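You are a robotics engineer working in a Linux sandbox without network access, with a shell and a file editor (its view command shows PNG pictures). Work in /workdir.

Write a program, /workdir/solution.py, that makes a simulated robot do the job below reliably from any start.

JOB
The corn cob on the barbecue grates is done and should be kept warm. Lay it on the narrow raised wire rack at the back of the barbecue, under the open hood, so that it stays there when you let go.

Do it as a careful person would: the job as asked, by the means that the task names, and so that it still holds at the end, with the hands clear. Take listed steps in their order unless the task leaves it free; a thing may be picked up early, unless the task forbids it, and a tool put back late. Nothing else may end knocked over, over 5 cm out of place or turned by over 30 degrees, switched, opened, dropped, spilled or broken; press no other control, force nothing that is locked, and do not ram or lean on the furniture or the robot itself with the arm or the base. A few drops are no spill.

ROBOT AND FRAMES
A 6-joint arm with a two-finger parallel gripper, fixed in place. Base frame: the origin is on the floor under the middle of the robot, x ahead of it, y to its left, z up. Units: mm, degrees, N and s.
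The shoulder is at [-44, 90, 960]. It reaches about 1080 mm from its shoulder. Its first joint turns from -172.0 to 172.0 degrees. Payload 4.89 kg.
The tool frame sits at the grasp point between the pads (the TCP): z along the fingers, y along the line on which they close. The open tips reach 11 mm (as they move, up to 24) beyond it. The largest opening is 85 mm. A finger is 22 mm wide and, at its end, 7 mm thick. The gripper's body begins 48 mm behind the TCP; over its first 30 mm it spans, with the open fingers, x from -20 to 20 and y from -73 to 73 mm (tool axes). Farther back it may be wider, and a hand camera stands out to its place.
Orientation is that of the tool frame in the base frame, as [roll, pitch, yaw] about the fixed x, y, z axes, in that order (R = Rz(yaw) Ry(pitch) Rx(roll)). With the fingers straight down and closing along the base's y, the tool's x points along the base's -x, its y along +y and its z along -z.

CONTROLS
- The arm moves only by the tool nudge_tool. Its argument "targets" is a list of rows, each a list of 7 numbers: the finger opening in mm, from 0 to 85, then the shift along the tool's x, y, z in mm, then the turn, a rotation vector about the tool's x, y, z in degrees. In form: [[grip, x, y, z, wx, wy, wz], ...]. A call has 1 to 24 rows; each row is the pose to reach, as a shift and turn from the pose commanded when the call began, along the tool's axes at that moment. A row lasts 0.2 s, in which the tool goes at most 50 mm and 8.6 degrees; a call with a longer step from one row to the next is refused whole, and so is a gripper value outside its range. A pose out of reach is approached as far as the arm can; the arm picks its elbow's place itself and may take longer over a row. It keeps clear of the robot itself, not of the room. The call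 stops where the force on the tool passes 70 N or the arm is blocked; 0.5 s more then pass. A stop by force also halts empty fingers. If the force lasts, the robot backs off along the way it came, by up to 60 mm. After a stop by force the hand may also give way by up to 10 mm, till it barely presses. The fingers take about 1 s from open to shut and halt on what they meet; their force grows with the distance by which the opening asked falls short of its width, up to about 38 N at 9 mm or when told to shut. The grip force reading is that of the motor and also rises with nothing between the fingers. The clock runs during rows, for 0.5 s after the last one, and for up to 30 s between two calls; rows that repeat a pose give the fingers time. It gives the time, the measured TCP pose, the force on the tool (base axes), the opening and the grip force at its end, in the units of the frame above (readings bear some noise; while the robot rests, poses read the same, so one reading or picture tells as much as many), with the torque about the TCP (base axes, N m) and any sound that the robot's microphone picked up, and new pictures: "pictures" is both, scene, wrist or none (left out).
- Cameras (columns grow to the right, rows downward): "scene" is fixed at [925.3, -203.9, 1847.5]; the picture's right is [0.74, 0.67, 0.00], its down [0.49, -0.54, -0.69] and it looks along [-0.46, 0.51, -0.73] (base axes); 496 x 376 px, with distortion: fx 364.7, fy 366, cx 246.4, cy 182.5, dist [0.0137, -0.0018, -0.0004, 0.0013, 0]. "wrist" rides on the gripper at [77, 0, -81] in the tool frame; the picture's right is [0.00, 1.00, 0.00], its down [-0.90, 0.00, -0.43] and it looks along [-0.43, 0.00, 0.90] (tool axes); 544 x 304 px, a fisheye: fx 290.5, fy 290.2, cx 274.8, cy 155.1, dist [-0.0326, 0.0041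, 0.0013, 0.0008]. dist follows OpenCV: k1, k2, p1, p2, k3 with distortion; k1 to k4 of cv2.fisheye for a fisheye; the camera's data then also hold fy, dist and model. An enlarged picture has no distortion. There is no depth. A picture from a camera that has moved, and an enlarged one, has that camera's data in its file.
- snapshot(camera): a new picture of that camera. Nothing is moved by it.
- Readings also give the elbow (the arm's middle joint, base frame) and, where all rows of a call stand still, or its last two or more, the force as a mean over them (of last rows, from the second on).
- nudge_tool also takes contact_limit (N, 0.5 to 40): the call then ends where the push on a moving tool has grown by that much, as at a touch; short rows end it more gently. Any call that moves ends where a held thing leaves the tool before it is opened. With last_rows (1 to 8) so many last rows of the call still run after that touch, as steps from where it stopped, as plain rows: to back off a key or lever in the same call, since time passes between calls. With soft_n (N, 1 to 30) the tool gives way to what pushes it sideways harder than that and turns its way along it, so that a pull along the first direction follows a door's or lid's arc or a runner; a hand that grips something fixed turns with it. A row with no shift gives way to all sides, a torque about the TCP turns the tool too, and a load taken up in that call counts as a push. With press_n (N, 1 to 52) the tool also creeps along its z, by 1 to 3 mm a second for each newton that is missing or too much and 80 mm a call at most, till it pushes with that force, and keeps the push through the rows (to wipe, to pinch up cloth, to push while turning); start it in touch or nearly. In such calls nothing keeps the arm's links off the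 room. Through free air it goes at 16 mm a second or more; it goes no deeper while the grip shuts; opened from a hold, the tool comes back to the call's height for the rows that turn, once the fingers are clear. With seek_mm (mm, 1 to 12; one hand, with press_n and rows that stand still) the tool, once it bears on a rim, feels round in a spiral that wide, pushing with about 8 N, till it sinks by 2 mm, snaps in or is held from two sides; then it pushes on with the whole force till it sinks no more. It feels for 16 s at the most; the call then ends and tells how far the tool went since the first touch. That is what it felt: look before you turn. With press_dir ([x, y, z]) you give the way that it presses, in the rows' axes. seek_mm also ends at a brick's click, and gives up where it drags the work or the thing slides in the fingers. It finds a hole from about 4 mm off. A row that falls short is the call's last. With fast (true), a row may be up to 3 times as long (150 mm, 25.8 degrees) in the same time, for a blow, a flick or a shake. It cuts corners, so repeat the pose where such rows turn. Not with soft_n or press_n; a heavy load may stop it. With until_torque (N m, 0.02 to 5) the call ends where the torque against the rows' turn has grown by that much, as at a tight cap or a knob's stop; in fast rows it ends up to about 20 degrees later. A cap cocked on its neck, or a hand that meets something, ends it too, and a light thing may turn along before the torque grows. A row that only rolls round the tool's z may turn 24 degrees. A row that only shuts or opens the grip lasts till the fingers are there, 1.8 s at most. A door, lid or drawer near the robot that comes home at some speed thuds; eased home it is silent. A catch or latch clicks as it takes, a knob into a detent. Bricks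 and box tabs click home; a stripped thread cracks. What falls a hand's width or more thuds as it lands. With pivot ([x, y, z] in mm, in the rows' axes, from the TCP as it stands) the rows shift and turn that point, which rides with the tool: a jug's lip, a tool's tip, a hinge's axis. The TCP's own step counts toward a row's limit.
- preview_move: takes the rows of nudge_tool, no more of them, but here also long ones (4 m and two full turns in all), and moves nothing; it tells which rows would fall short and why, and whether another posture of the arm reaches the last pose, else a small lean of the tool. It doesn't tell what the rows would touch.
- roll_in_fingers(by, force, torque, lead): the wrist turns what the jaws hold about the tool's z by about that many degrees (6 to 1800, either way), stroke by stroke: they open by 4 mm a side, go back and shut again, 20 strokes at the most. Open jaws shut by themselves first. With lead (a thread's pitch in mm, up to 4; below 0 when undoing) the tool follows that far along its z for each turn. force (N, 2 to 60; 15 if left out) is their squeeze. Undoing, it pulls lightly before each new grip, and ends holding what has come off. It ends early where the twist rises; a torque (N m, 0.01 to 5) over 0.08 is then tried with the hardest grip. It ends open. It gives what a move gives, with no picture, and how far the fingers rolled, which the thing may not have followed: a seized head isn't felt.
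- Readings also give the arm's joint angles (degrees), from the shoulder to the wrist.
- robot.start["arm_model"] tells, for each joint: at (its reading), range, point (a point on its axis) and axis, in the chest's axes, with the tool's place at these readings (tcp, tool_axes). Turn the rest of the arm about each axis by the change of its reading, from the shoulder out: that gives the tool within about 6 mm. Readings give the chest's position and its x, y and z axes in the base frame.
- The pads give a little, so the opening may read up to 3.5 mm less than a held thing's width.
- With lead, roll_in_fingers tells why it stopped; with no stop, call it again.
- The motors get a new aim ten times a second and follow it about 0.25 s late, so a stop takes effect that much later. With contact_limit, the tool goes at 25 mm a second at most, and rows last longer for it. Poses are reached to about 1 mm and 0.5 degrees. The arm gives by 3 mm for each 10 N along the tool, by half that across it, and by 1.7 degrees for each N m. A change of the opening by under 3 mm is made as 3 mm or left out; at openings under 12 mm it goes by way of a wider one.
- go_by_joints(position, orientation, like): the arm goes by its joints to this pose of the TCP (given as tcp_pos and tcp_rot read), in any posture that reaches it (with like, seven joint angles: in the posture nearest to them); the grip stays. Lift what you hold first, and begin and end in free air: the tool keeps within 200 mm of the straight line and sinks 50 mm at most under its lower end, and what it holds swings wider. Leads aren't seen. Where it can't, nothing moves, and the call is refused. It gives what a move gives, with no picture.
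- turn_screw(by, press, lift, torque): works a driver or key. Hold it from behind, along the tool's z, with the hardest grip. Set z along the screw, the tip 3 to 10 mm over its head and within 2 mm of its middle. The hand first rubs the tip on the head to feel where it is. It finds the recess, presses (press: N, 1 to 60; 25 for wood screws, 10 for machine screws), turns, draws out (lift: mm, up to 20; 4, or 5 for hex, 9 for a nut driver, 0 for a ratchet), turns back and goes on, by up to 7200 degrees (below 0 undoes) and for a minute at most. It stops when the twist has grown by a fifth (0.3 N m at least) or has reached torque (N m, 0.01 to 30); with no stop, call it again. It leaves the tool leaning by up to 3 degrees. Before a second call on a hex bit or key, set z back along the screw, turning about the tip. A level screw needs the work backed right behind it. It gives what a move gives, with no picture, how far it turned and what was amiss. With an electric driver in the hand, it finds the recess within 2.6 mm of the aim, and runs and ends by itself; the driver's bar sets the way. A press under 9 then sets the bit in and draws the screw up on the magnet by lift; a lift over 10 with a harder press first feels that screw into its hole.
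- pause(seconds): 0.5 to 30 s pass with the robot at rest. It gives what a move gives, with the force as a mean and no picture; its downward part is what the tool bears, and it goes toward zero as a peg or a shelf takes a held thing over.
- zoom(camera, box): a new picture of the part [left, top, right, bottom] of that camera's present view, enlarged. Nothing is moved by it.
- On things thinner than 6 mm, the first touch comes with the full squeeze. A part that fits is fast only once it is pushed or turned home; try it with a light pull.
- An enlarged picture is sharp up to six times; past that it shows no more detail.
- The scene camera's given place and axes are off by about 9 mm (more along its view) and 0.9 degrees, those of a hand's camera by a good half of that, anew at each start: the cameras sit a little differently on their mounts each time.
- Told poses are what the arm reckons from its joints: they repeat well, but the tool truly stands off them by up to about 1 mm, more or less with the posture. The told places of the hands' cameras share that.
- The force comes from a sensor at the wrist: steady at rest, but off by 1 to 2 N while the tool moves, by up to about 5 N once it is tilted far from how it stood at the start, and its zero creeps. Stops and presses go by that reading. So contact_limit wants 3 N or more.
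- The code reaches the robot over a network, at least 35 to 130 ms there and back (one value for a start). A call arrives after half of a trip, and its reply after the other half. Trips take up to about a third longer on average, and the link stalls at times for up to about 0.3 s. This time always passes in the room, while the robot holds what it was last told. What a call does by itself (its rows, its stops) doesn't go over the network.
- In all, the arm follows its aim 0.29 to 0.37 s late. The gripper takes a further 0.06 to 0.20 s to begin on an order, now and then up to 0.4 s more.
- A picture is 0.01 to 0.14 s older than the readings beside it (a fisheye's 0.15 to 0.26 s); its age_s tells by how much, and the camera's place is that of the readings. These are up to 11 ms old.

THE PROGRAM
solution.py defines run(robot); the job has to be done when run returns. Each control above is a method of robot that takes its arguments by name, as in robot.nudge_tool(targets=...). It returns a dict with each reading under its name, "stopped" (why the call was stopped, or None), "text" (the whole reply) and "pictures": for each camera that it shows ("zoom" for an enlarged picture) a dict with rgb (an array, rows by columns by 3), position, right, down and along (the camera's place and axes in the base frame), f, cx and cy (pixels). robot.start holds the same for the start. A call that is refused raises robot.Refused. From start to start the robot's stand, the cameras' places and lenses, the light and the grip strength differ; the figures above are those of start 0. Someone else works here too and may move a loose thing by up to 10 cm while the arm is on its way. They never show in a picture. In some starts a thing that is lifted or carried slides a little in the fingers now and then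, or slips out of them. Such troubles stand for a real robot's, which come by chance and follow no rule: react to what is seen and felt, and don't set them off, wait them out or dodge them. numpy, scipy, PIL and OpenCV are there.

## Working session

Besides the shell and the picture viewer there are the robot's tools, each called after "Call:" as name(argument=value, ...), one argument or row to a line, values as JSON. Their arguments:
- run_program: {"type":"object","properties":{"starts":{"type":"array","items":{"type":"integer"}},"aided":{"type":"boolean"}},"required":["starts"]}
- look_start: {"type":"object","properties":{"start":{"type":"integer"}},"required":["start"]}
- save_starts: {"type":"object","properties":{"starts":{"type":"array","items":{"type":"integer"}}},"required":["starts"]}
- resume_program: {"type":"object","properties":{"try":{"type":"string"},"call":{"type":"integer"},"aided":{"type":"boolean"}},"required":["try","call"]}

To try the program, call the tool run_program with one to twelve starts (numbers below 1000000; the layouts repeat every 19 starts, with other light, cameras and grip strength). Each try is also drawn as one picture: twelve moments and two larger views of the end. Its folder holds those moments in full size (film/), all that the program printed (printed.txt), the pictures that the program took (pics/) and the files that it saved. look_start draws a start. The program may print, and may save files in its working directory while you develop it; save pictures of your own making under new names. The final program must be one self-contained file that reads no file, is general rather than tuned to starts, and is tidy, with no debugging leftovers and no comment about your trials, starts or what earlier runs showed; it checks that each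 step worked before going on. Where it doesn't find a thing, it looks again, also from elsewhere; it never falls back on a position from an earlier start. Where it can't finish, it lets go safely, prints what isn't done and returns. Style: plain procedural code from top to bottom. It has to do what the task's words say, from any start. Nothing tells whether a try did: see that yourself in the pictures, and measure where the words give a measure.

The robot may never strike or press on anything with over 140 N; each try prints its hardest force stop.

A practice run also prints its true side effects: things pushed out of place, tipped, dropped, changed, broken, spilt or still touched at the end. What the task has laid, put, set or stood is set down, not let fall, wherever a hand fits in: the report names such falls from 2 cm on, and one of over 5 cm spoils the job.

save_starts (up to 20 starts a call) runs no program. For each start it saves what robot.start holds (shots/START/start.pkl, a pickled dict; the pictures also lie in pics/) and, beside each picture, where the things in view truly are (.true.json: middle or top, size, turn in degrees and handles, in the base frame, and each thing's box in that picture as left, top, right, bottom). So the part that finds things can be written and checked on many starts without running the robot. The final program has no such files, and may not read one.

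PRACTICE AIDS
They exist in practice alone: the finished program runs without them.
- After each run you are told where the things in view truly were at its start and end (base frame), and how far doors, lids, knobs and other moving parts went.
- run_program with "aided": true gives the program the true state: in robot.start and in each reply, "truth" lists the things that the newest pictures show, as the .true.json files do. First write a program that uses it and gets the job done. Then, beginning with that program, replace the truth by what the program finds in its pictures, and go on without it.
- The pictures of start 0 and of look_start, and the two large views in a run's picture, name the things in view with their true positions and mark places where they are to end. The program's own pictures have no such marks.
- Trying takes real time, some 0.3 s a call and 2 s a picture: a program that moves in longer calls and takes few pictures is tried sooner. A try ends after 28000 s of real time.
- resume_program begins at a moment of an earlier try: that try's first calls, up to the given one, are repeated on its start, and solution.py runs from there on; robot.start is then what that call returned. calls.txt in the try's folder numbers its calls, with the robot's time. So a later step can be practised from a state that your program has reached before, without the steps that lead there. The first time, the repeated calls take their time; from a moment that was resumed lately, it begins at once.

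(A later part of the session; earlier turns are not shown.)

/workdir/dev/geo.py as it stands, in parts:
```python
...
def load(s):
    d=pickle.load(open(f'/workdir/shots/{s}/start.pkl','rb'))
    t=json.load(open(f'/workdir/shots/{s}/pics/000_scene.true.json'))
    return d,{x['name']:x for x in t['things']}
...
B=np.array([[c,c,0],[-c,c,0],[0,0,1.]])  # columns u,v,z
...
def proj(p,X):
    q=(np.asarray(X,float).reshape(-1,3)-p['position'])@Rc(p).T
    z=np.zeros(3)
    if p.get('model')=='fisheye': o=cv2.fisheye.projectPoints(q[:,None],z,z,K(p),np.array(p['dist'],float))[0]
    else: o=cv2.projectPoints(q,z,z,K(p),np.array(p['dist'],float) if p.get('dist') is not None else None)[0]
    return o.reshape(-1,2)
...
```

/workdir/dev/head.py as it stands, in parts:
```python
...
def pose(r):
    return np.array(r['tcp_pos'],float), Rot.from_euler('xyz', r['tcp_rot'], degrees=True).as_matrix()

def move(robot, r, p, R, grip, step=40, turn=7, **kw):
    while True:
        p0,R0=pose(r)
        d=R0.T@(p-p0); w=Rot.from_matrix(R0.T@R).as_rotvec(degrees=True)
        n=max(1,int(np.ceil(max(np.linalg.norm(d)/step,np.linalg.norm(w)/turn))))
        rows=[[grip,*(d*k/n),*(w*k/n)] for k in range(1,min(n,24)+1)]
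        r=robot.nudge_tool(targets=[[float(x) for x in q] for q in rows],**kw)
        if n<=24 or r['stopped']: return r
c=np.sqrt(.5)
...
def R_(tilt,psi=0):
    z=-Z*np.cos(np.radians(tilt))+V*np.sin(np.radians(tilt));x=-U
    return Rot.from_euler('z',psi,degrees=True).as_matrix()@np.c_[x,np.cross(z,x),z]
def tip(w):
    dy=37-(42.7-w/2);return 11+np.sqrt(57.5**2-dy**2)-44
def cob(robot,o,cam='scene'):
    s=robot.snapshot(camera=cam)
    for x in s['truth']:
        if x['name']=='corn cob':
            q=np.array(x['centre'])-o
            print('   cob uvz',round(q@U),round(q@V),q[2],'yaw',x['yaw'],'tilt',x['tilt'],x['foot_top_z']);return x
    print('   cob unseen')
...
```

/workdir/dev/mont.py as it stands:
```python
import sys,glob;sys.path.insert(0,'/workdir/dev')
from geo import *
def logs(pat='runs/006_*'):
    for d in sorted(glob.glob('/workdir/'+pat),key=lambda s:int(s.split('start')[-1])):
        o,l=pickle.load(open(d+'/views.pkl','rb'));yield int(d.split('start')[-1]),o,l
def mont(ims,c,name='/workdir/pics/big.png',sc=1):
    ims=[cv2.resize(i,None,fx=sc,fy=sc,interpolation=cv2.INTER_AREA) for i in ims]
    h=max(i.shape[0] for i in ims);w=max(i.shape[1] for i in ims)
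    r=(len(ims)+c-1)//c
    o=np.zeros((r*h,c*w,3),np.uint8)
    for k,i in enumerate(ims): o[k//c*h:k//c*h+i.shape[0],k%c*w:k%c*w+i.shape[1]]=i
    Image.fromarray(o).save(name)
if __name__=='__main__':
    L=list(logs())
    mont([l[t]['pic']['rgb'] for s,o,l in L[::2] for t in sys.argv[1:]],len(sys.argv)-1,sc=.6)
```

View /workdir/pics/big1.png

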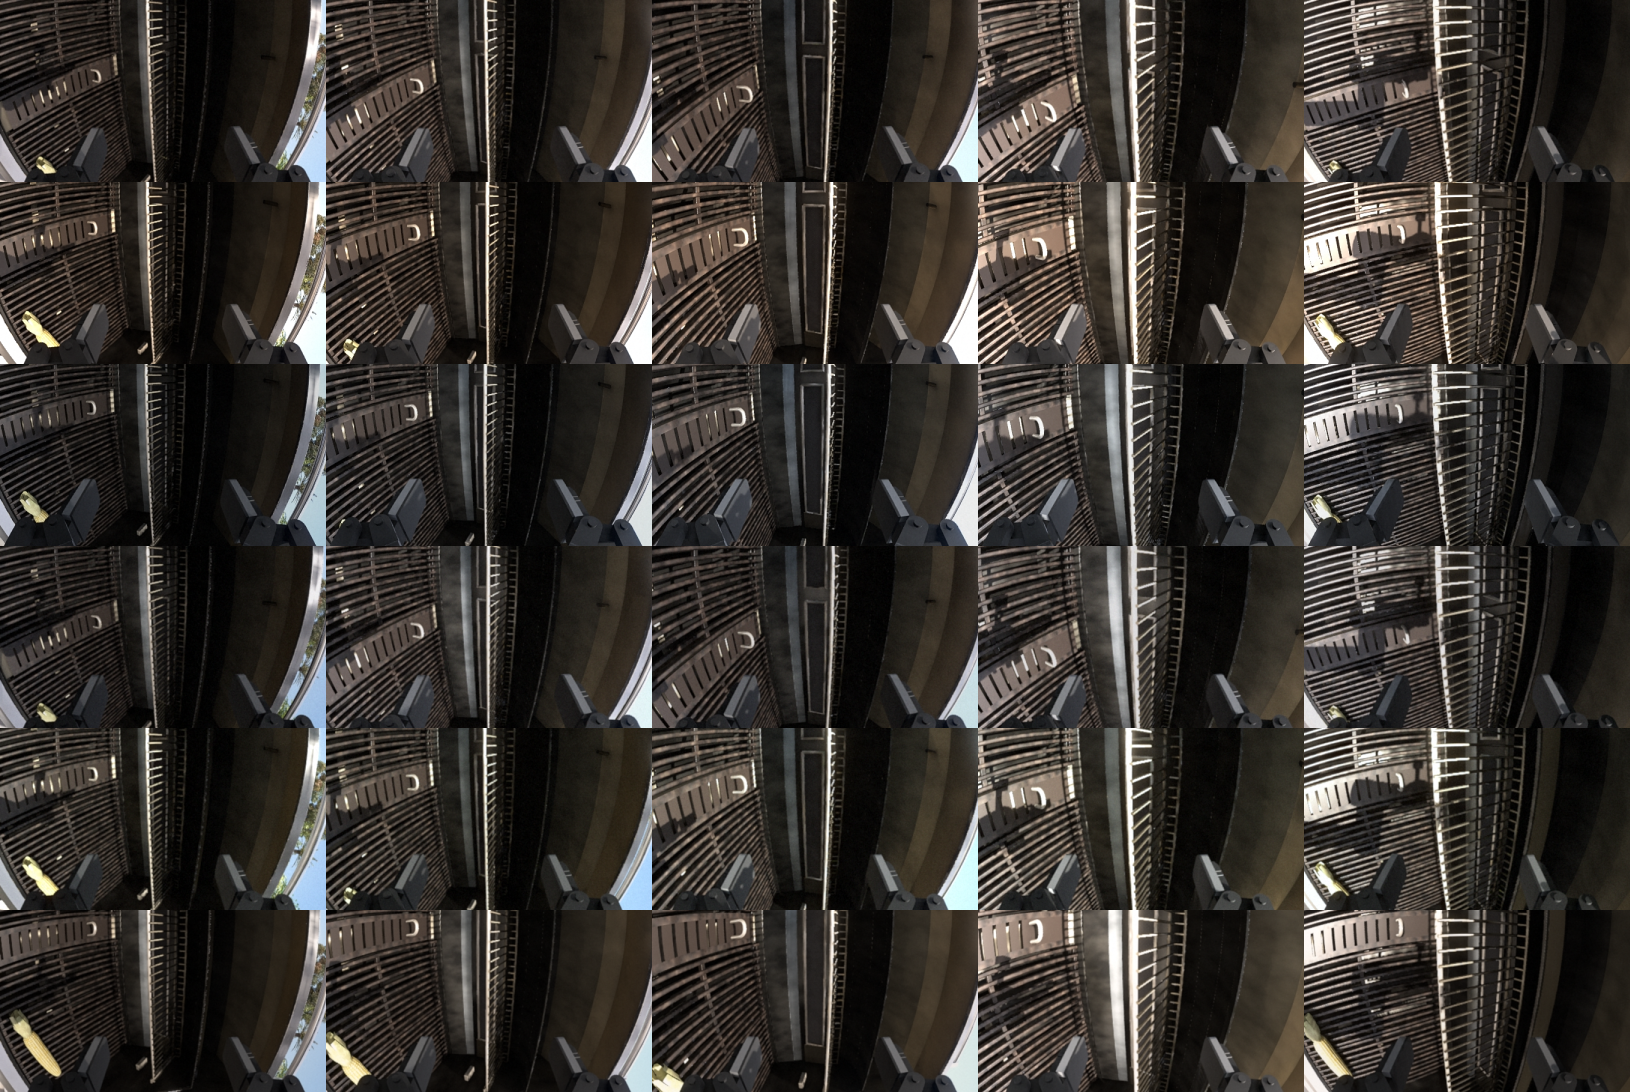

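View /workdir/pics/big.png

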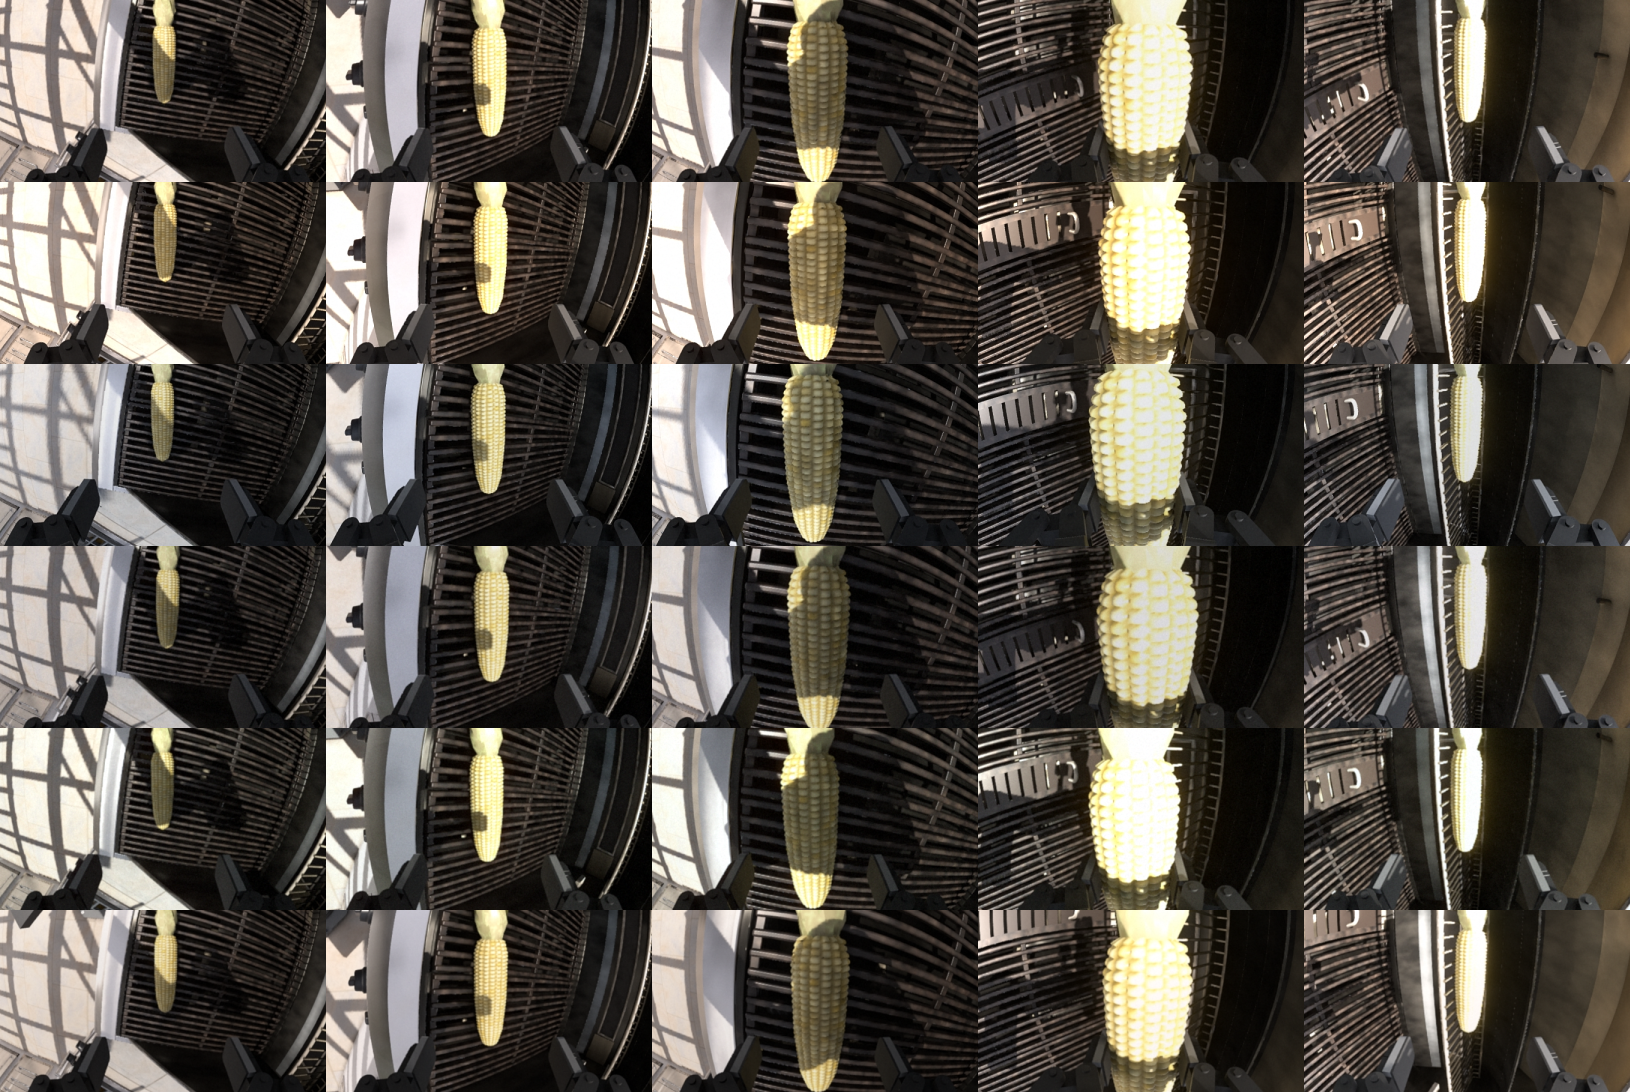

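```bash
cd /workdir; cat > dev/seg.py <<'E'
import sys;sys.path.insert(0,'/workdir/dev')
from mont import *
from scipy import ndimage as ndi
def feats(rgb):
    f=cv2.GaussianBlur(rgb.astype(np.float32),(0,0),0.8)
    R,G,Bl=f[...,0],f[...,1],f[...,2]
    return (np.minimum(R,G)-Bl)/(np.maximum(R,G)+15),(R-G)/(np.maximum(R,G)+15),f.min(-1),G
if __name__=='__main__':
    L=list(logs());ims=[]
    for s,o,l in L[::2]:
        d,t=load(s)
        for p in [d['pictures']['scene'],d['pictures']['wrist']]+[l[k]['pic'] for k in ('cobnear','front','back2')]:
            y,h,m,G=feats(p['rgb'])
            im=cv2.applyColorMap(np.clip(y/.4*255,0,255).astype(np.uint8),cv2.COLORMAP_JET)[...,::-1]
            im=im.copy();im[G<40]=0;im[m>215]=255
            ims.append(im[:304] if im.shape[0]<350 else im[72:])
    mont(ims,5,sc=.6)
E
python3 dev/seg.py
```

```text
(no output)
```

View /workdir/pics/big.png

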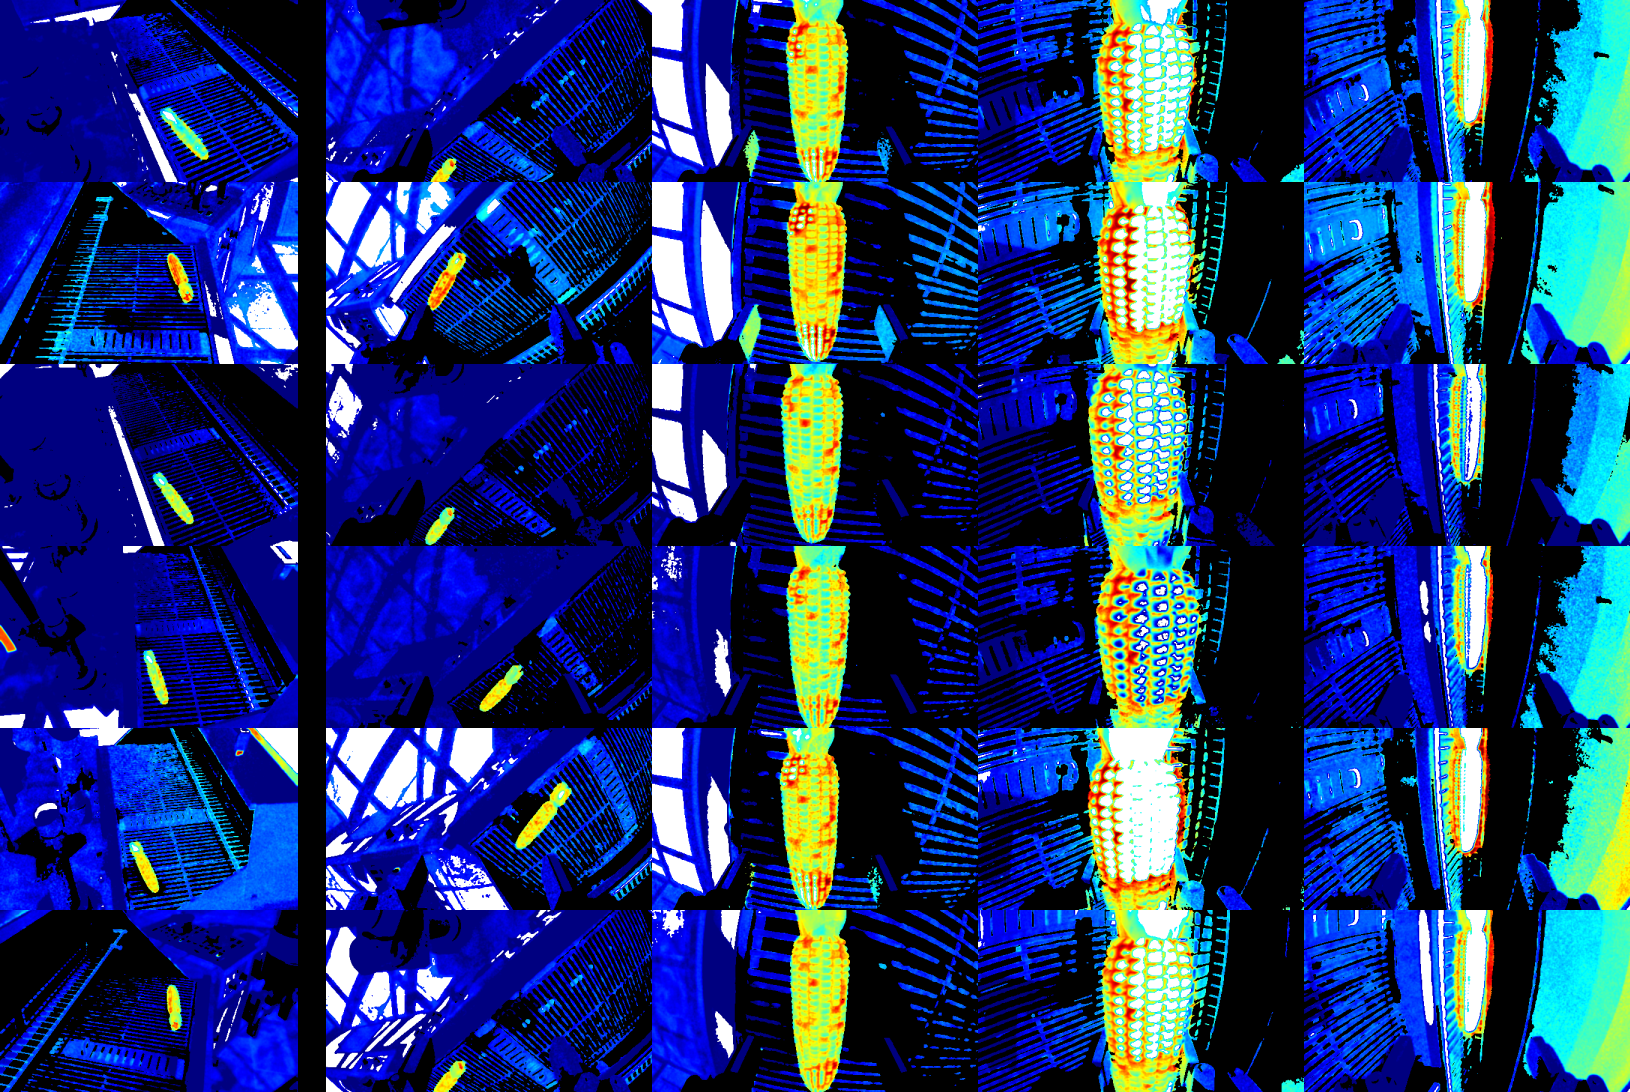

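```bash
cd /workdir; cat > dev/rack1.py <<'E'
import sys;sys.path.insert(0,'/workdir/dev')
from mont import *
from scipy import ndimage as ndi
U,V,Z=B.T
TH=np.radians(np.arange(-10,130,.1))
def profile(p):
    T,P=np.meshgrid(TH,np.radians(np.arange(-3,28,.3)))
    d=np.cos(P)[...,None]*(np.sin(T)[...,None]*V-np.cos(T)[...,None]*Z)+np.sin(P)[...,None]*U
    uv=proj(p,p['position']+d.reshape(-1,3)).reshape(*T.shape,2).astype(np.float32)
    uv[d@p['along']<.2]=-10
    g=cv2.remap(p['rgb'].astype(np.float32).mean(-1),uv[...,0],uv[...,1],cv2.INTER_LINEAR,borderValue=np.nan)
    g=np.nanmedian(g,0) if 0 else np.median(np.nan_to_num(g),0)
    return g
rows=[]
for s,o,l in logs():
    vv,zz=np.meshgrid(np.arange(-300,250,1.),np.arange(1000,1400,1.))
    S=[]
    for k in range(5):
        p=l[f'rack{k}']['pic'];c=(p['position']-o)@B
        g=profile(p)
        th=np.arctan2(vv-c[1],c[2]-zz);rg=np.hypot(vv-c[1],c[2]-zz)
        g=np.sqrt(ndi.gaussian_filter1d(g,1.5))
        f=lambda a:np.interp(a,TH,g)
        w=10/np.maximum(rg,50)
        mid=(f(th-w*.3)+f(th)+f(th+w*.3))/3
        S.append(mid-.5*(f(th-w)+f(th+w)))
    out=[s]
    for ks in ([0,1,2],[0,1,2,3,4],[2,3,4]):
        T=np.prod([np.clip(S[k],.05,None) for k in ks],0)**(1/len(ks))
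        i=np.unravel_index(T.argmax(),T.shape);m=(np.hypot(vv-vv[i],zz-zz[i])>40)
        out+=[(int(vv[i]),int(zz[i]),round(float(T[i]),1),round(float(T[m].max()),1))]
    print(out)
    rows.append(cv2.applyColorMap(np.clip(np.prod([np.clip(S[k],.05,None) for k in range(5)],0)**.2*70,0,255).astype(np.uint8)[::-1].copy(),cv2.COLORMAP_JET)[...,::-1])
mont(rows[:6],3)
E
python3 dev/rack1.py
cat > dev/prof.py <<'E'
import sys;sys.path.insert(0,'/workdir/dev')
from mont import *
ims=[]
def unroll(p,C):
    a=np.array([np.cos(np.radians(-33)),np.sin(np.radians(-33)),0])
    n=np.cross(a,C-p['position']);n/=np.linalg.norm(n)
    S,W=np.meshgrid(np.arange(-140,140,.2),np.arange(-35,35,.2))
    uv=proj(p,(C+S[...,None]*a+W[...,None]*n).reshape(-1,3)).reshape(*S.shape,2).astype(np.float32)
    im=cv2.remap(p['rgb'],uv[...,0],uv[...,1],cv2.INTER_CUBIC)
    for q in range(-140,141,20): cv2.line(im,((q+140)*5,0),((q+140)*5,350),(255,0,0) if q==0 else (0,120,255))
    for q in range(-30,31,10): cv2.line(im,(0,(q+35)*5),(1400,(q+35)*5),(255,0,0) if q==0 else (0,120,255))
    return im
L=list(logs())
for i,k in ((0,'cob40'),(1,'cob0')):
    s,o,l=L[i];ims.append(unroll(l[k]['pic'],np.array(l[k]['cob']['centre'])))
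d,t=load(9);ims.append(unroll(d['pictures']['wrist'],np.array(t['corn cob']['centre'])))
mont(ims,1,'/workdir/pics/big1.png')
E
python3 dev/prof.py
```

```text
[1, (-91, 1171, 6.1, 3.5), (-84, 1169, 6.4, 3.3), (-84, 1171, 7.5, 3.5)]
[2, (-92, 1176, 5.4, 4.2), (-83, 1174, 5.7, 4.6), (-83, 1174, 6.8, 4.6)]
[3, (-86, 1171, 6.4, 3.4), (-82, 1170, 6.8, 3.5), (-83, 1171, 7.6, 4.2)]
[4, (-73, 1180, 5.4, 3.7), (-77, 1179, 5.2, 3.8), (-78, 1179, 6.1, 3.8)]
[5, (-93, 1168, 6.0, 3.7), (-85, 1166, 6.2, 3.6), (-85, 1167, 7.3, 3.8)]
[6, (-91, 1170, 6.1, 3.2), (-84, 1168, 6.6, 3.2), (-84, 1169, 7.5, 3.8)]
[8, (-91, 1175, 5.4, 3.9), (-83, 1172, 5.7, 4.3), (-83, 1173, 6.5, 4.4)]
[9, (-89, 1175, 5.4, 4.2), (-83, 1173, 6.0, 4.7), (-83, 1174, 6.8, 4.8)]
[10, (-87, 1167, 6.6, 3.3), (-86, 1167, 7.1, 2.8), (-85, 1167, 7.3, 3.8)]
[12, (-95, 1167, 5.6, 3.9), (-88, 1165, 5.6, 4.2), (-88, 1166, 6.6, 4.5)]
[14, (-88, 1174, 5.2, 3.9), (-81, 1172, 5.7, 4.3), (-81, 1173, 7.1, 4.3)]
[16, (-87, 1181, 6.8, 3.6), (-83, 1179, 6.6, 3.1), (-83, 1179, 6.6, 3.3)]
```

View /workdir/pics/big1.png

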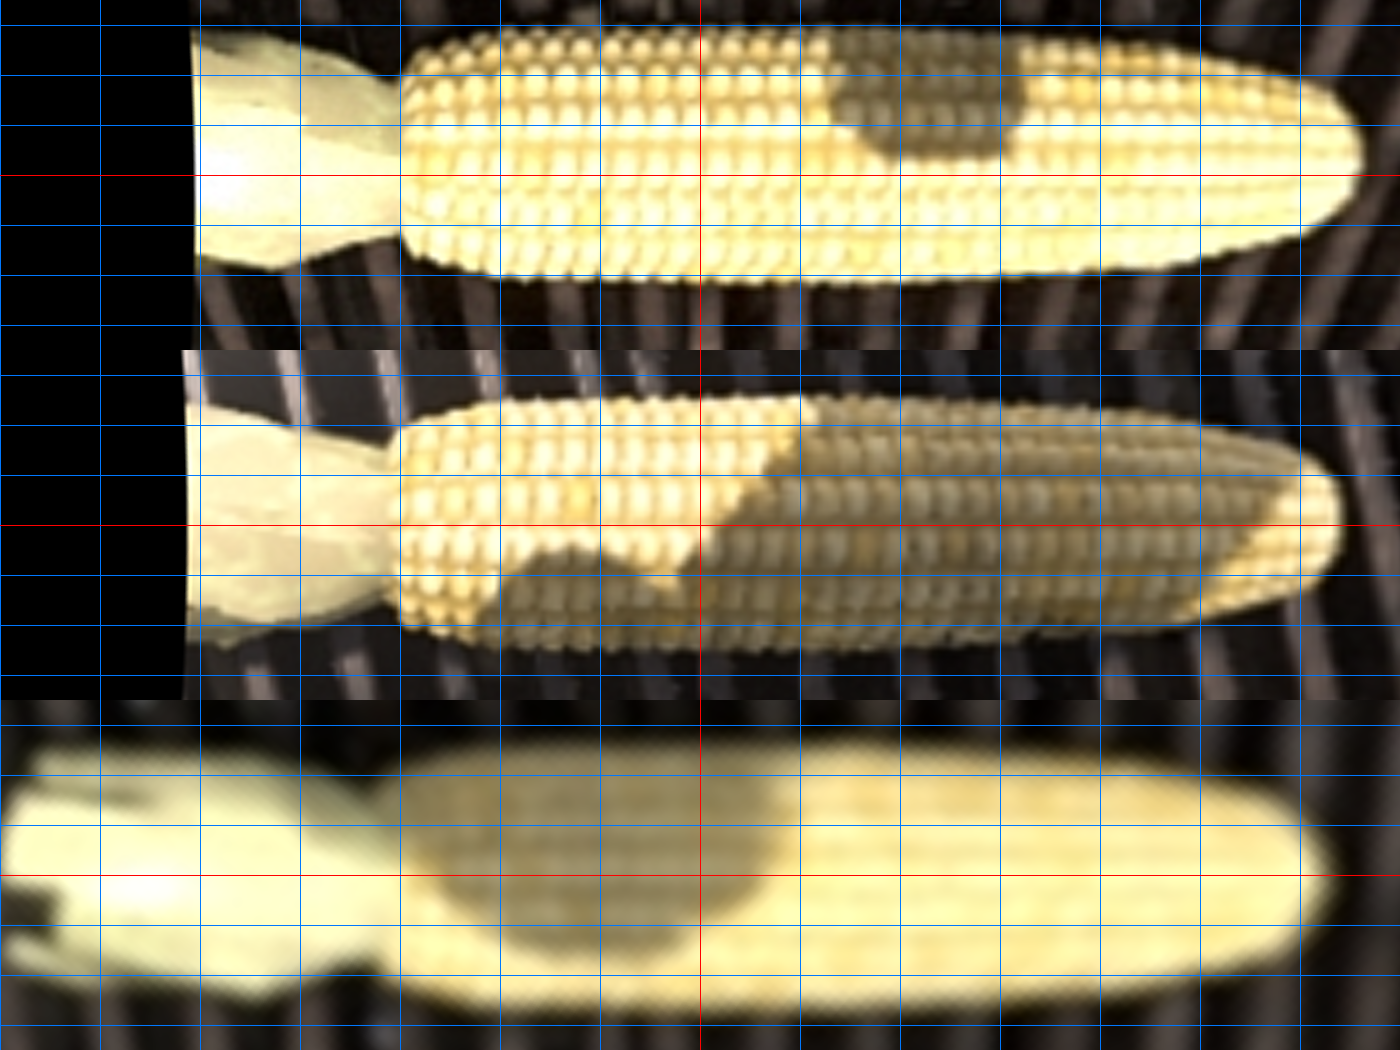

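```bash
cd /workdir; cat dev/head.py - > solution.py <<'E'
def run(robot):
    r=robot.start
    t={x['name']:x for x in r['truth']}
    o=np.array(t['warming rack']['centre'][:2]+[0.])
    u0=60
    def rep(tag,r,rho):
        q=pose(r)[0]-o;n=np.radians(rho)
        print(tag,rho,'tcp v,z %.1f %.1f'%(q@V,q[2]),'n %.1f'%((q@V+83)*np.cos(n)+(q[2]-1172)*np.sin(n)),r['ft_force'],r['moment'],(r['stopped'] or '')[:30])
    for rho,w,v,z in ((45,50,-58,1222),(45,60,-58,1222),(52,56,-54,1222)):
        R=R_(rho);P=o+u0*U+v*V+z*Z
        r=move(robot,r,P-R[:,2]*120,R,w)
        r=move(robot,r,P-R[:,2]*40,R,w)
        r=move(robot,r,P,R,w,contact_limit=4);rep('in',r,rho)
        r=move(robot,r,P+R[:,1]*40,R,w,step=1.7,contact_limit=3);rep('cover',r,rho)
        r=move(robot,r,P,R,w)
        r=move(robot,r,P+R[:,2]*40,R,w,step=1.7,contact_limit=3);rep('rack',r,rho)
        r=move(robot,r,P-R[:,2]*120,R,w)
E
```

```text
(no output)
```

Call:
run_program(
  starts=[14],
  aided=true,
)

```text
start 14: the program ran to its end; ended at 39 s after 21 calls; force stops 0; side effects: none; picture: runs/007_start14/film.png
truly, at the start (base frame, mm): corn cob middle [609.0, 195.0, 960.0], turned -33.0 degrees; warming rack middle [582.0, 735.0, 1185.0], turned -45.0 degrees
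truly, at the end (base frame, mm): corn cob middle [609.0, 195.0, 960.0], turned -33.0 degrees; warming rack middle [582.0, 735.0, 1185.0], turned -45.0 degrees; grill hood middle [633.0, 784.0, 1358.0], turned to 95.0 degrees (shut 0.0, open 95.0); smoker lid middle [514.0, 523.0, 949.0], turned -45.0 degrees; smoker box middle [514.0, 523.0, 903.0], turned -45.0 degrees; grill grate middle [356.0, 681.0, 925.0], turned -45.0 degrees; grill grate middle [636.0, 402.0, 925.0], turned -45.0 degrees
truly, parts that move: grill hood turns from 0 (shut) to 95 (open) degrees: 95 at the start, 95 to 95 on the way, 95 at the end
in 45 tcp v,z -57.6 1222.6 n 53.7 [3.5, 0.5, 1.6] [-0.18, 0.48, 0.21] 
cover 45 tcp v,z -49.4 1231.5 n 65.9 [3.8, 0.2, 0.3] [-0.09, 0.47, 0.24] stopped in row 10: the force o
rack 45 tcp v,z -51.9 1216.3 n 53.3 [3.7, 1.5, 2.6] [-0.22, 0.53, 0.16] stopped in row 7: the force on
in 45 tcp v,z -58.1 1221.6 n 52.7 [3.2, 0.2, 2.0] [-0.17, 0.48, 0.22] 
cover 45 tcp v,z -51.1 1229.1 n 63.0 [3.0, -0.2, 0.2] [-0.1, 0.44, 0.24] stopped in row 8: the force on
rack 45 tcp v,z -53.7 1218.2 n 53.4 [3.7, 0.6, 3.1] [-0.18, 0.54, 0.24] stopped in row 7: the force on
in 52 tcp v,z -54.1 1222.7 n 57.7 [3.2, 0.7, 1.9] [-0.22, 0.47, 0.19] 
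cover 52 tcp v,z -44.3 1232.9 n 71.8 [3.5, 0.6, 1.5] [-0.2, 0.5, 0.22] stopped in row 12: the force o
rack 52 tcp v,z -49.4 1219.5 n 58.1 [3.7, 0.7, 2.6] [-0.16, 0.52, 0.24] stopped in row 7: the force on
```

Call:
look_start(
  start=13,
)

```text
time_s: 0.0
tcp_pos: [342.1, 183.4, 1370.4]
tcp_rot: [-180.0, 0.0, 180.0]
ft_force: [0.0, 0.0, 0.0]
moment: [0.0, 0.0, 0.0]
grip_width: 85.1
gripper_force: 0.1
joint angles: [9.5, -13.9, 0.0, 66.2, 52.4, 90.0, 9.6]
elbow: [-41.9, -9.9, 1372.9]
chest position: [-0.1, -0.2, 960.0]
chest axes: [[1.0, 0.0004, 0.0], [-0.0004, 1.0, 0.0], [0.0, 0.0, 1.0]]
pictures: runs/008_start13/pics/000_scene.png, runs/008_start13/pics/000_wrist.png
```

View /workdir/runs/008_start13/pics/000_scene.png

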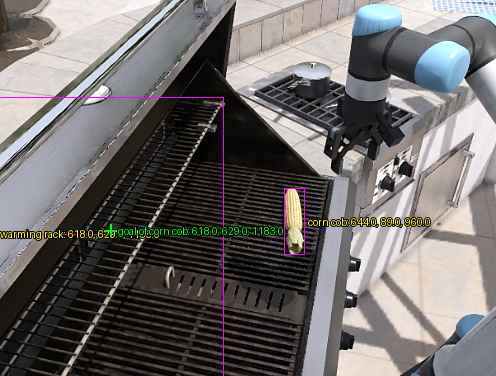

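```bash
cd /workdir; cat > dev/part1.py <<'E'
"""Lay the corn cob from the barbecue's grates on the warming rack.

Lengths are in mm and angles in degrees. Places at the barbecue are given as
(along, back, up) from the point of the rack's front bar nearest to the robot.
"""
import cv2
import numpy as np
from scipy import ndimage, optimize
from scipy.spatial.transform import Rotation

UP = np.array([0.0, 0.0, 1.0])

# The cob is modelled as a row of balls on its axis, from the husk to the tip.
COB_RADIUS = 25.0
BALL_PLACES = np.arange(-110.0, 115.0, 4.0)
BALL_RADII = np.interp(BALL_PLACES, [-110, -90, -75, -62, -46, -34, 30, 60, 85, 100, 114],
                       [22, 22, 18.5, 15, 23, 25, 25, 24.2, 21.8, 18.5, 13])
BALANCE_POINT = 12.0

# Cross-section of the barbecue as (back, up) from the rack's front bar.
RACK_TOP = 8.0
REAR_RAIL = (161.0, 28.0)
COVER_EDGE = (47.0, 130.0)
HOOD_LIP = (-55.0, 330.0)


# ---------------------------------------------------------------- geometry

def unit(vector):
    return vector / np.linalg.norm(vector, axis=-1, keepdims=True)


def level(vector):
    return unit(vector * [1.0, 1.0, 0.0])


def turned(vector, axis, degrees):
    return Rotation.from_rotvec(axis * degrees, degrees=True).apply(vector)


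def tool_axes(x, z):
    return np.column_stack([x, np.cross(z, x), z])


def camera_model(picture):
    """Gives a picture's axes, its camera matrix and its distortion."""
    axes = np.array([picture["right"], picture["down"], picture["along"]], float)
    matrix = np.array([[picture["f"], 0, picture["cx"]],
                       [0, picture.get("fy", picture["f"]), picture["cy"]], [0, 0, 1]], float)
    return axes, matrix, np.array(picture.get("dist", np.zeros(5)), float)


def project(picture, points):
    """Gives the pixels of points; those behind the camera land outside the picture."""
    axes, matrix, dist = camera_model(picture)
    seen = (points - picture["position"]) @ axes.T
    flat = seen[..., :2] / np.maximum(seen[..., 2:], 1e-6)
    r = np.maximum(np.linalg.norm(flat, axis=-1, keepdims=True), 1e-9)
    if picture.get("model") == "fisheye":
        angle = np.arctan(r)
        flat = flat / r * angle * np.polyval([*dist[::-1], 1], angle ** 2)
    else:
        flat = flat * np.polyval([dist[1], dist[0], 1], np.minimum(r, 2) ** 2)
    pixels = flat * np.diag(matrix)[:2] + matrix[:2, 2]
    pixels[unit(seen)[..., 2] < 0.2] = -100
    return pixels


def rays_through(picture, pixels):
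    axes, matrix, dist = camera_model(picture)
    undistort = (cv2.fisheye if picture.get("model") == "fisheye" else cv2).undistortPoints
    flat = undistort(np.array(pixels, float).reshape(-1, 1, 2), matrix, dist).reshape(-1, 2)
    return unit(np.column_stack([flat, np.ones(len(flat))]) @ axes)


def brightness_at(picture, points):
    """Samples the picture at a grid of points; gives -1 outside of it."""
    pixels = project(picture, points).astype(np.float32)
    grey = picture["rgb"].astype(np.float32).mean(axis=2)
    return cv2.remap(grey, pixels[..., 0], pixels[..., 1], cv2.INTER_LINEAR, borderValue=-1)


# ---------------------------------------------------------------- seeing the cob

def yellow_patches(picture):
    """Gives the masks of patches coloured like the cob, in shade or in glaring sun."""
    colour = cv2.GaussianBlur(picture["rgb"].astype(np.float32), (0, 0), 0.8)
    red, green, blue = np.moveaxis(colour, 2, 0)
    scale = np.maximum(red, green) + 15
    yellow = ((np.minimum(red, green) - blue) / scale > 0.14) & (abs(red - green) / scale < 0.2)
    yellow &= green > 42
    glare = (np.minimum(red, green) > 205) & (ndimage.distance_transform_edt(~yellow) < 4)
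    halo = (green < 0.3 * ndimage.maximum_filter(green, 15)) & (green < 70)
    mask = ndimage.binary_fill_holes(np.pad((yellow | glare) & ~halo, 1))[1:-1, 1:-1]
    labels, count = ndimage.label(ndimage.binary_opening(mask, iterations=2))
    patches = []
    for label in range(1, count + 1):
        patch = labels == label
        if patch.sum() > 150 and yellow[patch].mean() > 0.25:
            radius = max(2, int(0.4 * ndimage.distance_transform_edt(patch).max()))
            disc = cv2.getStructuringElement(cv2.MORPH_ELLIPSE, (2 * radius + 1,) * 2)
            patches.append(cv2.morphologyEx(patch.astype(np.uint8), cv2.MORPH_OPEN, disc))
    return sorted(patches, key=np.sum, reverse=True)[:6]


def outline_of(picture, patch):
    """Gives the camera's place and the rays through the patch's outline."""
    rows, columns = np.nonzero(patch & ~ndimage.binary_erosion(patch, border_value=1))
    pixels = np.column_stack([columns, rows])
    return picture["position"], rays_through(picture, pixels[::len(pixels) // 160 + 1])


def outline_misses(outline, centre, axis):
    """Tells by how much each ray of an outline passes outside the modelled cob."""
    eye, rays = outline
    balls = centre + np.outer(BALL_PLACES, axis) - eye
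    gaps = np.sqrt(np.maximum((balls ** 2).sum(axis=1) - (rays @ balls.T) ** 2, 0))
    return (gaps - BALL_RADII).min(axis=1)


def fit_cob(outlines, centre, axis, normal=UP, fixed=()):
    """Shifts and turns the modelled cob till it matches the outlines.

    fixed names what may not change: "side", "height", "yaw" or "pitch" (about the normal).
    """
    side = unit(np.cross(normal, axis))
    free = np.array([name not in fixed for name in ("along", "side", "height", "yaw", "pitch")])

    def placed(change):
        c = change * free
        return (centre + c[0] * axis + c[1] * side + c[2] * normal,
                unit(axis + (c[3] * side + c[4] * normal) / 100))

    def misses(change):
        return np.concatenate([outline_misses(o, *placed(change)) for o in outlines] + [change / 200])

    change = np.zeros(5)
    for loss, scale in (("soft_l1", 4.0), ("cauchy", 1.5)):
        change = optimize.least_squares(misses, change, loss=loss, f_scale=scale, x_scale=10.0,
                                        ftol=1e-4, max_nfev=30).x
    return placed(change)


def match_of(picture, patch, centre, axis):
    """Rates from 0 to 1 how well the modelled cob explains a patch."""
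    allowed = max(3.0, 1.5 * np.linalg.norm(centre - picture["position"]) / picture["f"])
    on_outline = np.mean(abs(outline_misses(outline_of(picture, patch), centre, axis)) < allowed)
    columns, rows = np.round(project(picture, centre + np.outer(BALL_PLACES, axis))).astype(int).T
    inside = (columns >= 0) & (columns < patch.shape[1]) & (rows >= 0) & (rows < patch.shape[0])
    if inside.mean() < 0.3:
        return 0.0
    return on_outline * patch[rows[inside], columns[inside]].mean()


def spot_cob(picture):
    """Looks for a lying cob in one picture; its size tells how far away it is."""
    best = None
    for patch in yellow_patches(picture):
        outline = outline_of(picture, patch)
        if len(outline[1]) < 20:
            continue
        eye = picture["position"]
        rows, columns = np.nonzero(patch)
        rays = rays_through(picture, np.column_stack([columns, rows])[::len(rows) // 400 + 1])
        middle = unit(rays.mean(axis=0))
        if middle[2] > -0.1:
            continue
        lengthwise, across = np.linalg.svd(rays - middle, full_matrices=False)[2][:2]
        distance = 0.9 * COB_RADIUS / np.percentile(abs(rays @ across), 97)
        axis = level(lengthwise - middle * lengthwise[2] / middle[2])
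        for way in (axis, -axis):
            centre, heading = fit_cob([outline], eye + distance * middle, way, fixed=("pitch",))
            match = match_of(picture, patch, centre, heading)
            if match > 0.55 and 300 < centre[2] < 1500 and (best is None or match > best["match"]):
                best = {"centre": centre, "axis": heading, "match": match, "outline": outline}
    return best


def follow_cob(picture, centre, axis, normal=UP, fixed=()):
    """Fits the cob to the patch that lies where it is expected."""
    height, width = picture["rgb"].shape[:2]
    pixels = project(picture, centre + np.outer(BALL_PLACES, axis))
    columns, rows = np.clip(np.round(pixels), 0, [width - 1, height - 1]).astype(int).T
    patches = [patch for patch in yellow_patches(picture) if patch[rows, columns].any()]
    if not patches:
        return None
    patch = max(patches, key=lambda p: p[rows, columns].sum())
    outline = outline_of(picture, patch)
    if len(outline[1]) < 20:
        return None
    centre, axis = fit_cob([outline], centre, axis, normal, fixed)
    match = match_of(picture, patch, centre, axis)
    return {"centre": centre, "axis": axis, "match": match, "outline": outline} if match > 0.45 else None


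# ---------------------------------------------------------------- seeing the barbecue

def grate_direction(picture, spot):
    """Gives the way in which the grates' bars around a spot run, away from the robot."""
    steps = np.arange(-160, 160, 2.0)
    x, y = np.meshgrid(steps, steps)
    grey = brightness_at(picture, spot + np.stack([x, y, 0 * x], axis=-1))
    logs = np.log(np.maximum(grey, 0) + 15)
    stripes = np.tanh(4 * (logs - ndimage.gaussian_filter(logs, 4))) * (grey >= 0)
    window = np.hanning(len(steps))
    power = abs(np.fft.fft2(stripes * np.outer(window, window), (1024, 1024)))
    fx, fy = np.meshgrid(*[np.fft.fftfreq(1024, 2.0)] * 2)
    band = (np.hypot(fx, fy) > 1 / 30) & (np.hypot(fx, fy) < 1 / 13)
    peak = np.argmax(power * band)
    if power.flat[peak] < 8 * np.median(power[band]) + 100:
        return None
    bars = unit(np.array([-fy.flat[peak], fx.flat[peak], 0.0]))
    return bars if bars @ spot > 0 else -bars


def line_strength(picture, back, places, mount_error):
    """Rates how much a thin bright bar along the barbecue shows at each (back, up) place."""
    along = np.cross(back, UP)
    angles = np.radians(np.arange(-20, 130, 0.1))
    facing = np.sign(picture["along"] @ along)
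    pitch, swing = np.meshgrid(angles, facing * np.radians(np.arange(-3, 28, 0.5)))
    rays = np.stack([np.sin(swing), np.cos(swing) * np.sin(pitch), -np.cos(swing) * np.cos(pitch)], -1)
    grey = brightness_at(picture, picture["position"] + rays @ np.array([along, back, UP]))
    profile = np.sqrt(ndimage.gaussian_filter1d(np.median(np.maximum(grey, 0), axis=0), 1.5))
    eye = picture["position"] + np.multiply.outer(mount_error, picture["right"])
    ahead, below = places[0] - eye @ back, eye @ UP - places[1]
    angle, width = np.arctan2(ahead, below), 10 / np.maximum(np.hypot(ahead, below), 50)
    left, a, b, c, right = (np.interp(angle + k * width, angles, profile) for k in (-1, -0.3, 0, 0.3, 1))
    return np.maximum((a + b + c) / 3 - (left + right) / 2, 0.05)


def locate_bar(pictures, back, backs, heights, mount_errors):
    """Searches a grid for the rack's front bar, with the rear rail where it belongs.

    Gives the bar's (back, up), the wrist camera's sideways mounting error and a rating.
    """
    b, h, error = np.meshgrid(backs, heights, mount_errors)
    front = np.mean([np.log(line_strength(p, back, (b, h), error)) for p in pictures], axis=0)
    rear = np.mean([np.log(line_strength(p, back, (b + REAR_RAIL[0], h + REAR_RAIL[1]), error) + 0.3)
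                    for p in pictures], axis=0)
    if len(mount_errors) == 1:
        rear = ndimage.maximum_filter(rear, 7)
        best = np.argmax(front + rear)
    else:
        best = np.argmax(front)
    return b.flat[best], h.flat[best], error.flat[best], np.exp(front.flat[best]), np.exp(rear.flat[best])
E
cat > dev/test1.py <<'E'
import sys,time;sys.path.insert(0,'/workdir/dev')
from mont import *
import part1 as S
U,V,Z=B.T
def err(c,t):
    if c is None: return 'None'
    a=np.radians(t['yaw']);A=np.array([np.cos(a),np.sin(a),0]);N=np.cross(Z,A);d=c['centre']-t['centre']
    return '(%4.0f %4.1f %4.1f y%5.1f m%.2f)'%(d@A,d@N,d[2],np.degrees(np.arctan2(c['axis']@N,c['axis']@A)),c.get('match',0))
def ang(b): return 'None' if b is None else '%.1f'%(np.degrees(np.arctan2(b[1],b[0]))-45)
if __name__=='__main__':
  for s in range(19):
    d,t=load(s);t=t['corn cob'];t0=time.time()
    a=S.spot_cob(d['pictures']['scene']);b=S.spot_cob(d['pictures']['wrist']);C=np.array(t['centre'])-25*Z
    print(s,err(a,t),err(b,t),ang(S.grate_direction(d['pictures']['scene'],C)),ang(S.grate_direction(d['pictures']['wrist'],C)),'%.1fs'%(time.time()-t0))
  for s,o,l in logs():
    r={k:S.spot_cob(l[k]['pic']) for k in ('cob40','cob0','cobnear','back','back2','scene')}
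    c,a=S.fit_cob([r['cob40']['outline'],r['cob0']['outline']],r['cob0']['centre'],r['cob0']['axis'],fixed=('pitch',))
    print(s,'J',err(dict(centre=c,axis=a),l['cob0']['cob']),*[err(r[k],l[k]['cob']) for k in ('cob0','back','back2','scene')])
E
python3 dev/test1.py
```

```text
0 (  11  5.9 -10.8 y -0.8 m1.00) ( -31 -10.4 13.1 y  0.0 m0.96) -0.4 0.0 0.2s
1 (  10  5.0 42.5 y  0.8 m0.97) None 0.8 0.8 0.2s
2 (  10 -5.3 -12.6 y  1.1 m1.00) ( -62 -19.2 43.9 y-178.1 m0.86) 0.0 -1.2 0.2s
3 ( -17  8.7 31.1 y  0.9 m0.88) ( -67 -17.1 129.5 y177.1 m0.64) 1.6 0.0 0.2s
4 (-249 1616.2 123.3 y-12.4 m1.00) (-128 -20.6 100.1 y -3.6 m0.59) -0.8 -0.8 0.3s
5 (  -1 15.8  2.4 y  0.9 m1.00) ( -33 -19.9 13.3 y -0.1 m0.94) -0.4 0.4 0.2s
6 (   4 -6.9  2.3 y  0.8 m1.00) ( -21 -8.5 22.2 y  0.5 m0.97) -0.8 0.4 0.3s
7 (  -6 -19.5 20.2 y -0.5 m1.00) ( -25 -3.8 11.2 y  0.5 m0.96) -0.8 0.8 0.2s
8 ( -11  2.7 -9.0 y  0.7 m1.00) ( -71 -68.8 117.3 y179.3 m0.64) 0.8 0.4 0.2s
9 ( -18  3.7 -15.2 y -1.5 m0.97) ( -13 -12.6 20.2 y  0.6 m0.91) -1.2 0.0 0.2s
10 (  -0 -26.9 -4.9 y  1.1 m1.00) (  -2 -11.7 10.5 y  0.1 m0.92) -0.4 0.0 0.2s
11 ( -23 -11.4 -21.0 y  0.2 m1.00) None -0.4 -0.4 0.3s
12 (  16 -18.3 43.2 y  1.0 m0.70) ( -29 -20.9 27.7 y  0.3 m0.99) -0.4 0.8 0.3s
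13 ( -48  5.8 42.0 y  0.0 m0.94) ( -14 -1.7 25.0 y  1.1 m0.99) 0.0 0.0 0.2s
14 ( -33 -0.3  7.5 y  0.0 m0.98) ( -37 -15.0 35.7 y  0.2 m0.96) 0.4 -0.8 0.2s
15 (   6 -3.3 12.5 y  1.3 m0.93) ( -23 -1.0 -0.1 y  0.8 m0.99) 0.4 0.8 0.2s
16 (  -3 -8.3 16.4 y  0.2 m0.99) ( -17 -5.6 20.4 y  1.1 m0.92) 0.4 0.8 0.2s
17 (   5  9.1  3.9 y  0.3 m0.99) ( -16 -5.6 13.0 y  0.5 m0.97) 0.0 0.0 0.3s
18 (  -0  6.2  2.3 y -0.3 m1.00) ( -18 -3.1 -9.8 y-177.6 m0.81) 0.0 -75.7 0.4s
1 J (   1 -2.8 -2.1 y  0.5 m0.00) (  -1 -2.7  0.9 y  0.3 m1.00) None None (   4  1.7 37.3 y -0.6 m0.99)
2 J (  -0 -0.5  0.3 y -0.2 m0.00) (  -0 -0.5 -0.5 y -0.3 m1.00) None None (   4  1.5 -17.9 y -0.1 m1.00)
3 J (  -5 -1.0 -1.8 y -0.3 m0.00) (  -2 -1.2 -5.8 y -0.2 m1.00) None ( 812 418.9 -229.5 y179.0 m0.56) None
4 J (   2  9.0  1.7 y -0.3 m0.00) (   2  9.1 -2.5 y -0.4 m1.00) (-188 1663.2 -586.6 y-35.7 m0.93) None (  25 -17.6  2.0 y -1.1 m1.00)
5 J ( -12 -5.4 -2.4 y -0.2 m0.00) ( -11 -5.7 -4.3 y -0.2 m1.00) None ( 244 1545.7 -408.7 y -5.8 m0.95) (  -3 15.1  7.0 y -0.5 m0.99)
6 J (   1 -2.3 -2.4 y  0.2 m0.00) (   2 -2.4 -6.3 y  0.3 m1.00) None (1550 816.8 -436.2 y172.9 m0.78) ( -15 10.7 -26.1 y  0.1 m1.00)
8 J (  -0  1.3  0.2 y  0.3 m0.00) (  -2  1.4  1.9 y  0.1 m1.00) None None (  -6 -10.5  2.5 y -0.4 m0.98)
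9 J (  -2 -1.1  1.7 y  0.3 m0.00) (  -2 -1.0  2.3 y  0.1 m1.00) None None (  -8  5.3 -10.2 y -1.1 m0.99)
10 J (   2 -6.4 -3.3 y -0.0 m0.00) (   2 -6.6 -4.0 y -0.1 m0.96) (-162 1900.2 -646.5 y-178.4 m0.68) None ( -19 -20.5 -35.4 y  0.8 m1.00)
12 J (  -7 -8.6 -3.2 y  0.1 m0.00) ( -10 -8.0  3.2 y  0.0 m1.00) (  11 130.2 -34.8 y-173.0 m0.57) None ( -22  3.8 -17.8 y  0.3 m1.00)Traceback (most recent call last):
  File "/workdir/dev/test1.py", line 17, in <module>
    c,a=S.fit_cob([r['cob40']['outline'],r['cob0']['outline']],r['cob0']['centre'],r['cob0']['axis'],fixed=('pitch',))
                   ~~~~~~~~~~^^^^^^^^^^^
TypeError: 'NoneType' object is not subscriptable
```

```bash
cd /workdir; cat > dev/vis.py <<'E'
import sys;sys.path.insert(0,'/workdir/dev')
from mont import *
import part1 as S
def draw(p,S=S):
    im=(255*(p['rgb']/255.)**.8).astype(np.uint8)
    for m in S.yellow_patches(p): cv2.drawContours(im,cv2.findContours(m,cv2.RETR_LIST,cv2.CHAIN_APPROX_NONE)[0],-1,(255,0,255),1)
    return im
if __name__=='__main__':
    L={s:l for s,o,l in logs()}
    ims=[draw(L[14]['cob40']['pic']),draw(load(4)[0]['pictures']['scene'])[:304],draw(L[3]['scene']['pic'])[:304]]
    for s in (3,8,12): ims+=[draw(L[s][k]['pic']) for k in ('front','back','back2')]
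    mont(ims,3)
E
python3 dev/vis.py
```

```text
(no output)
```

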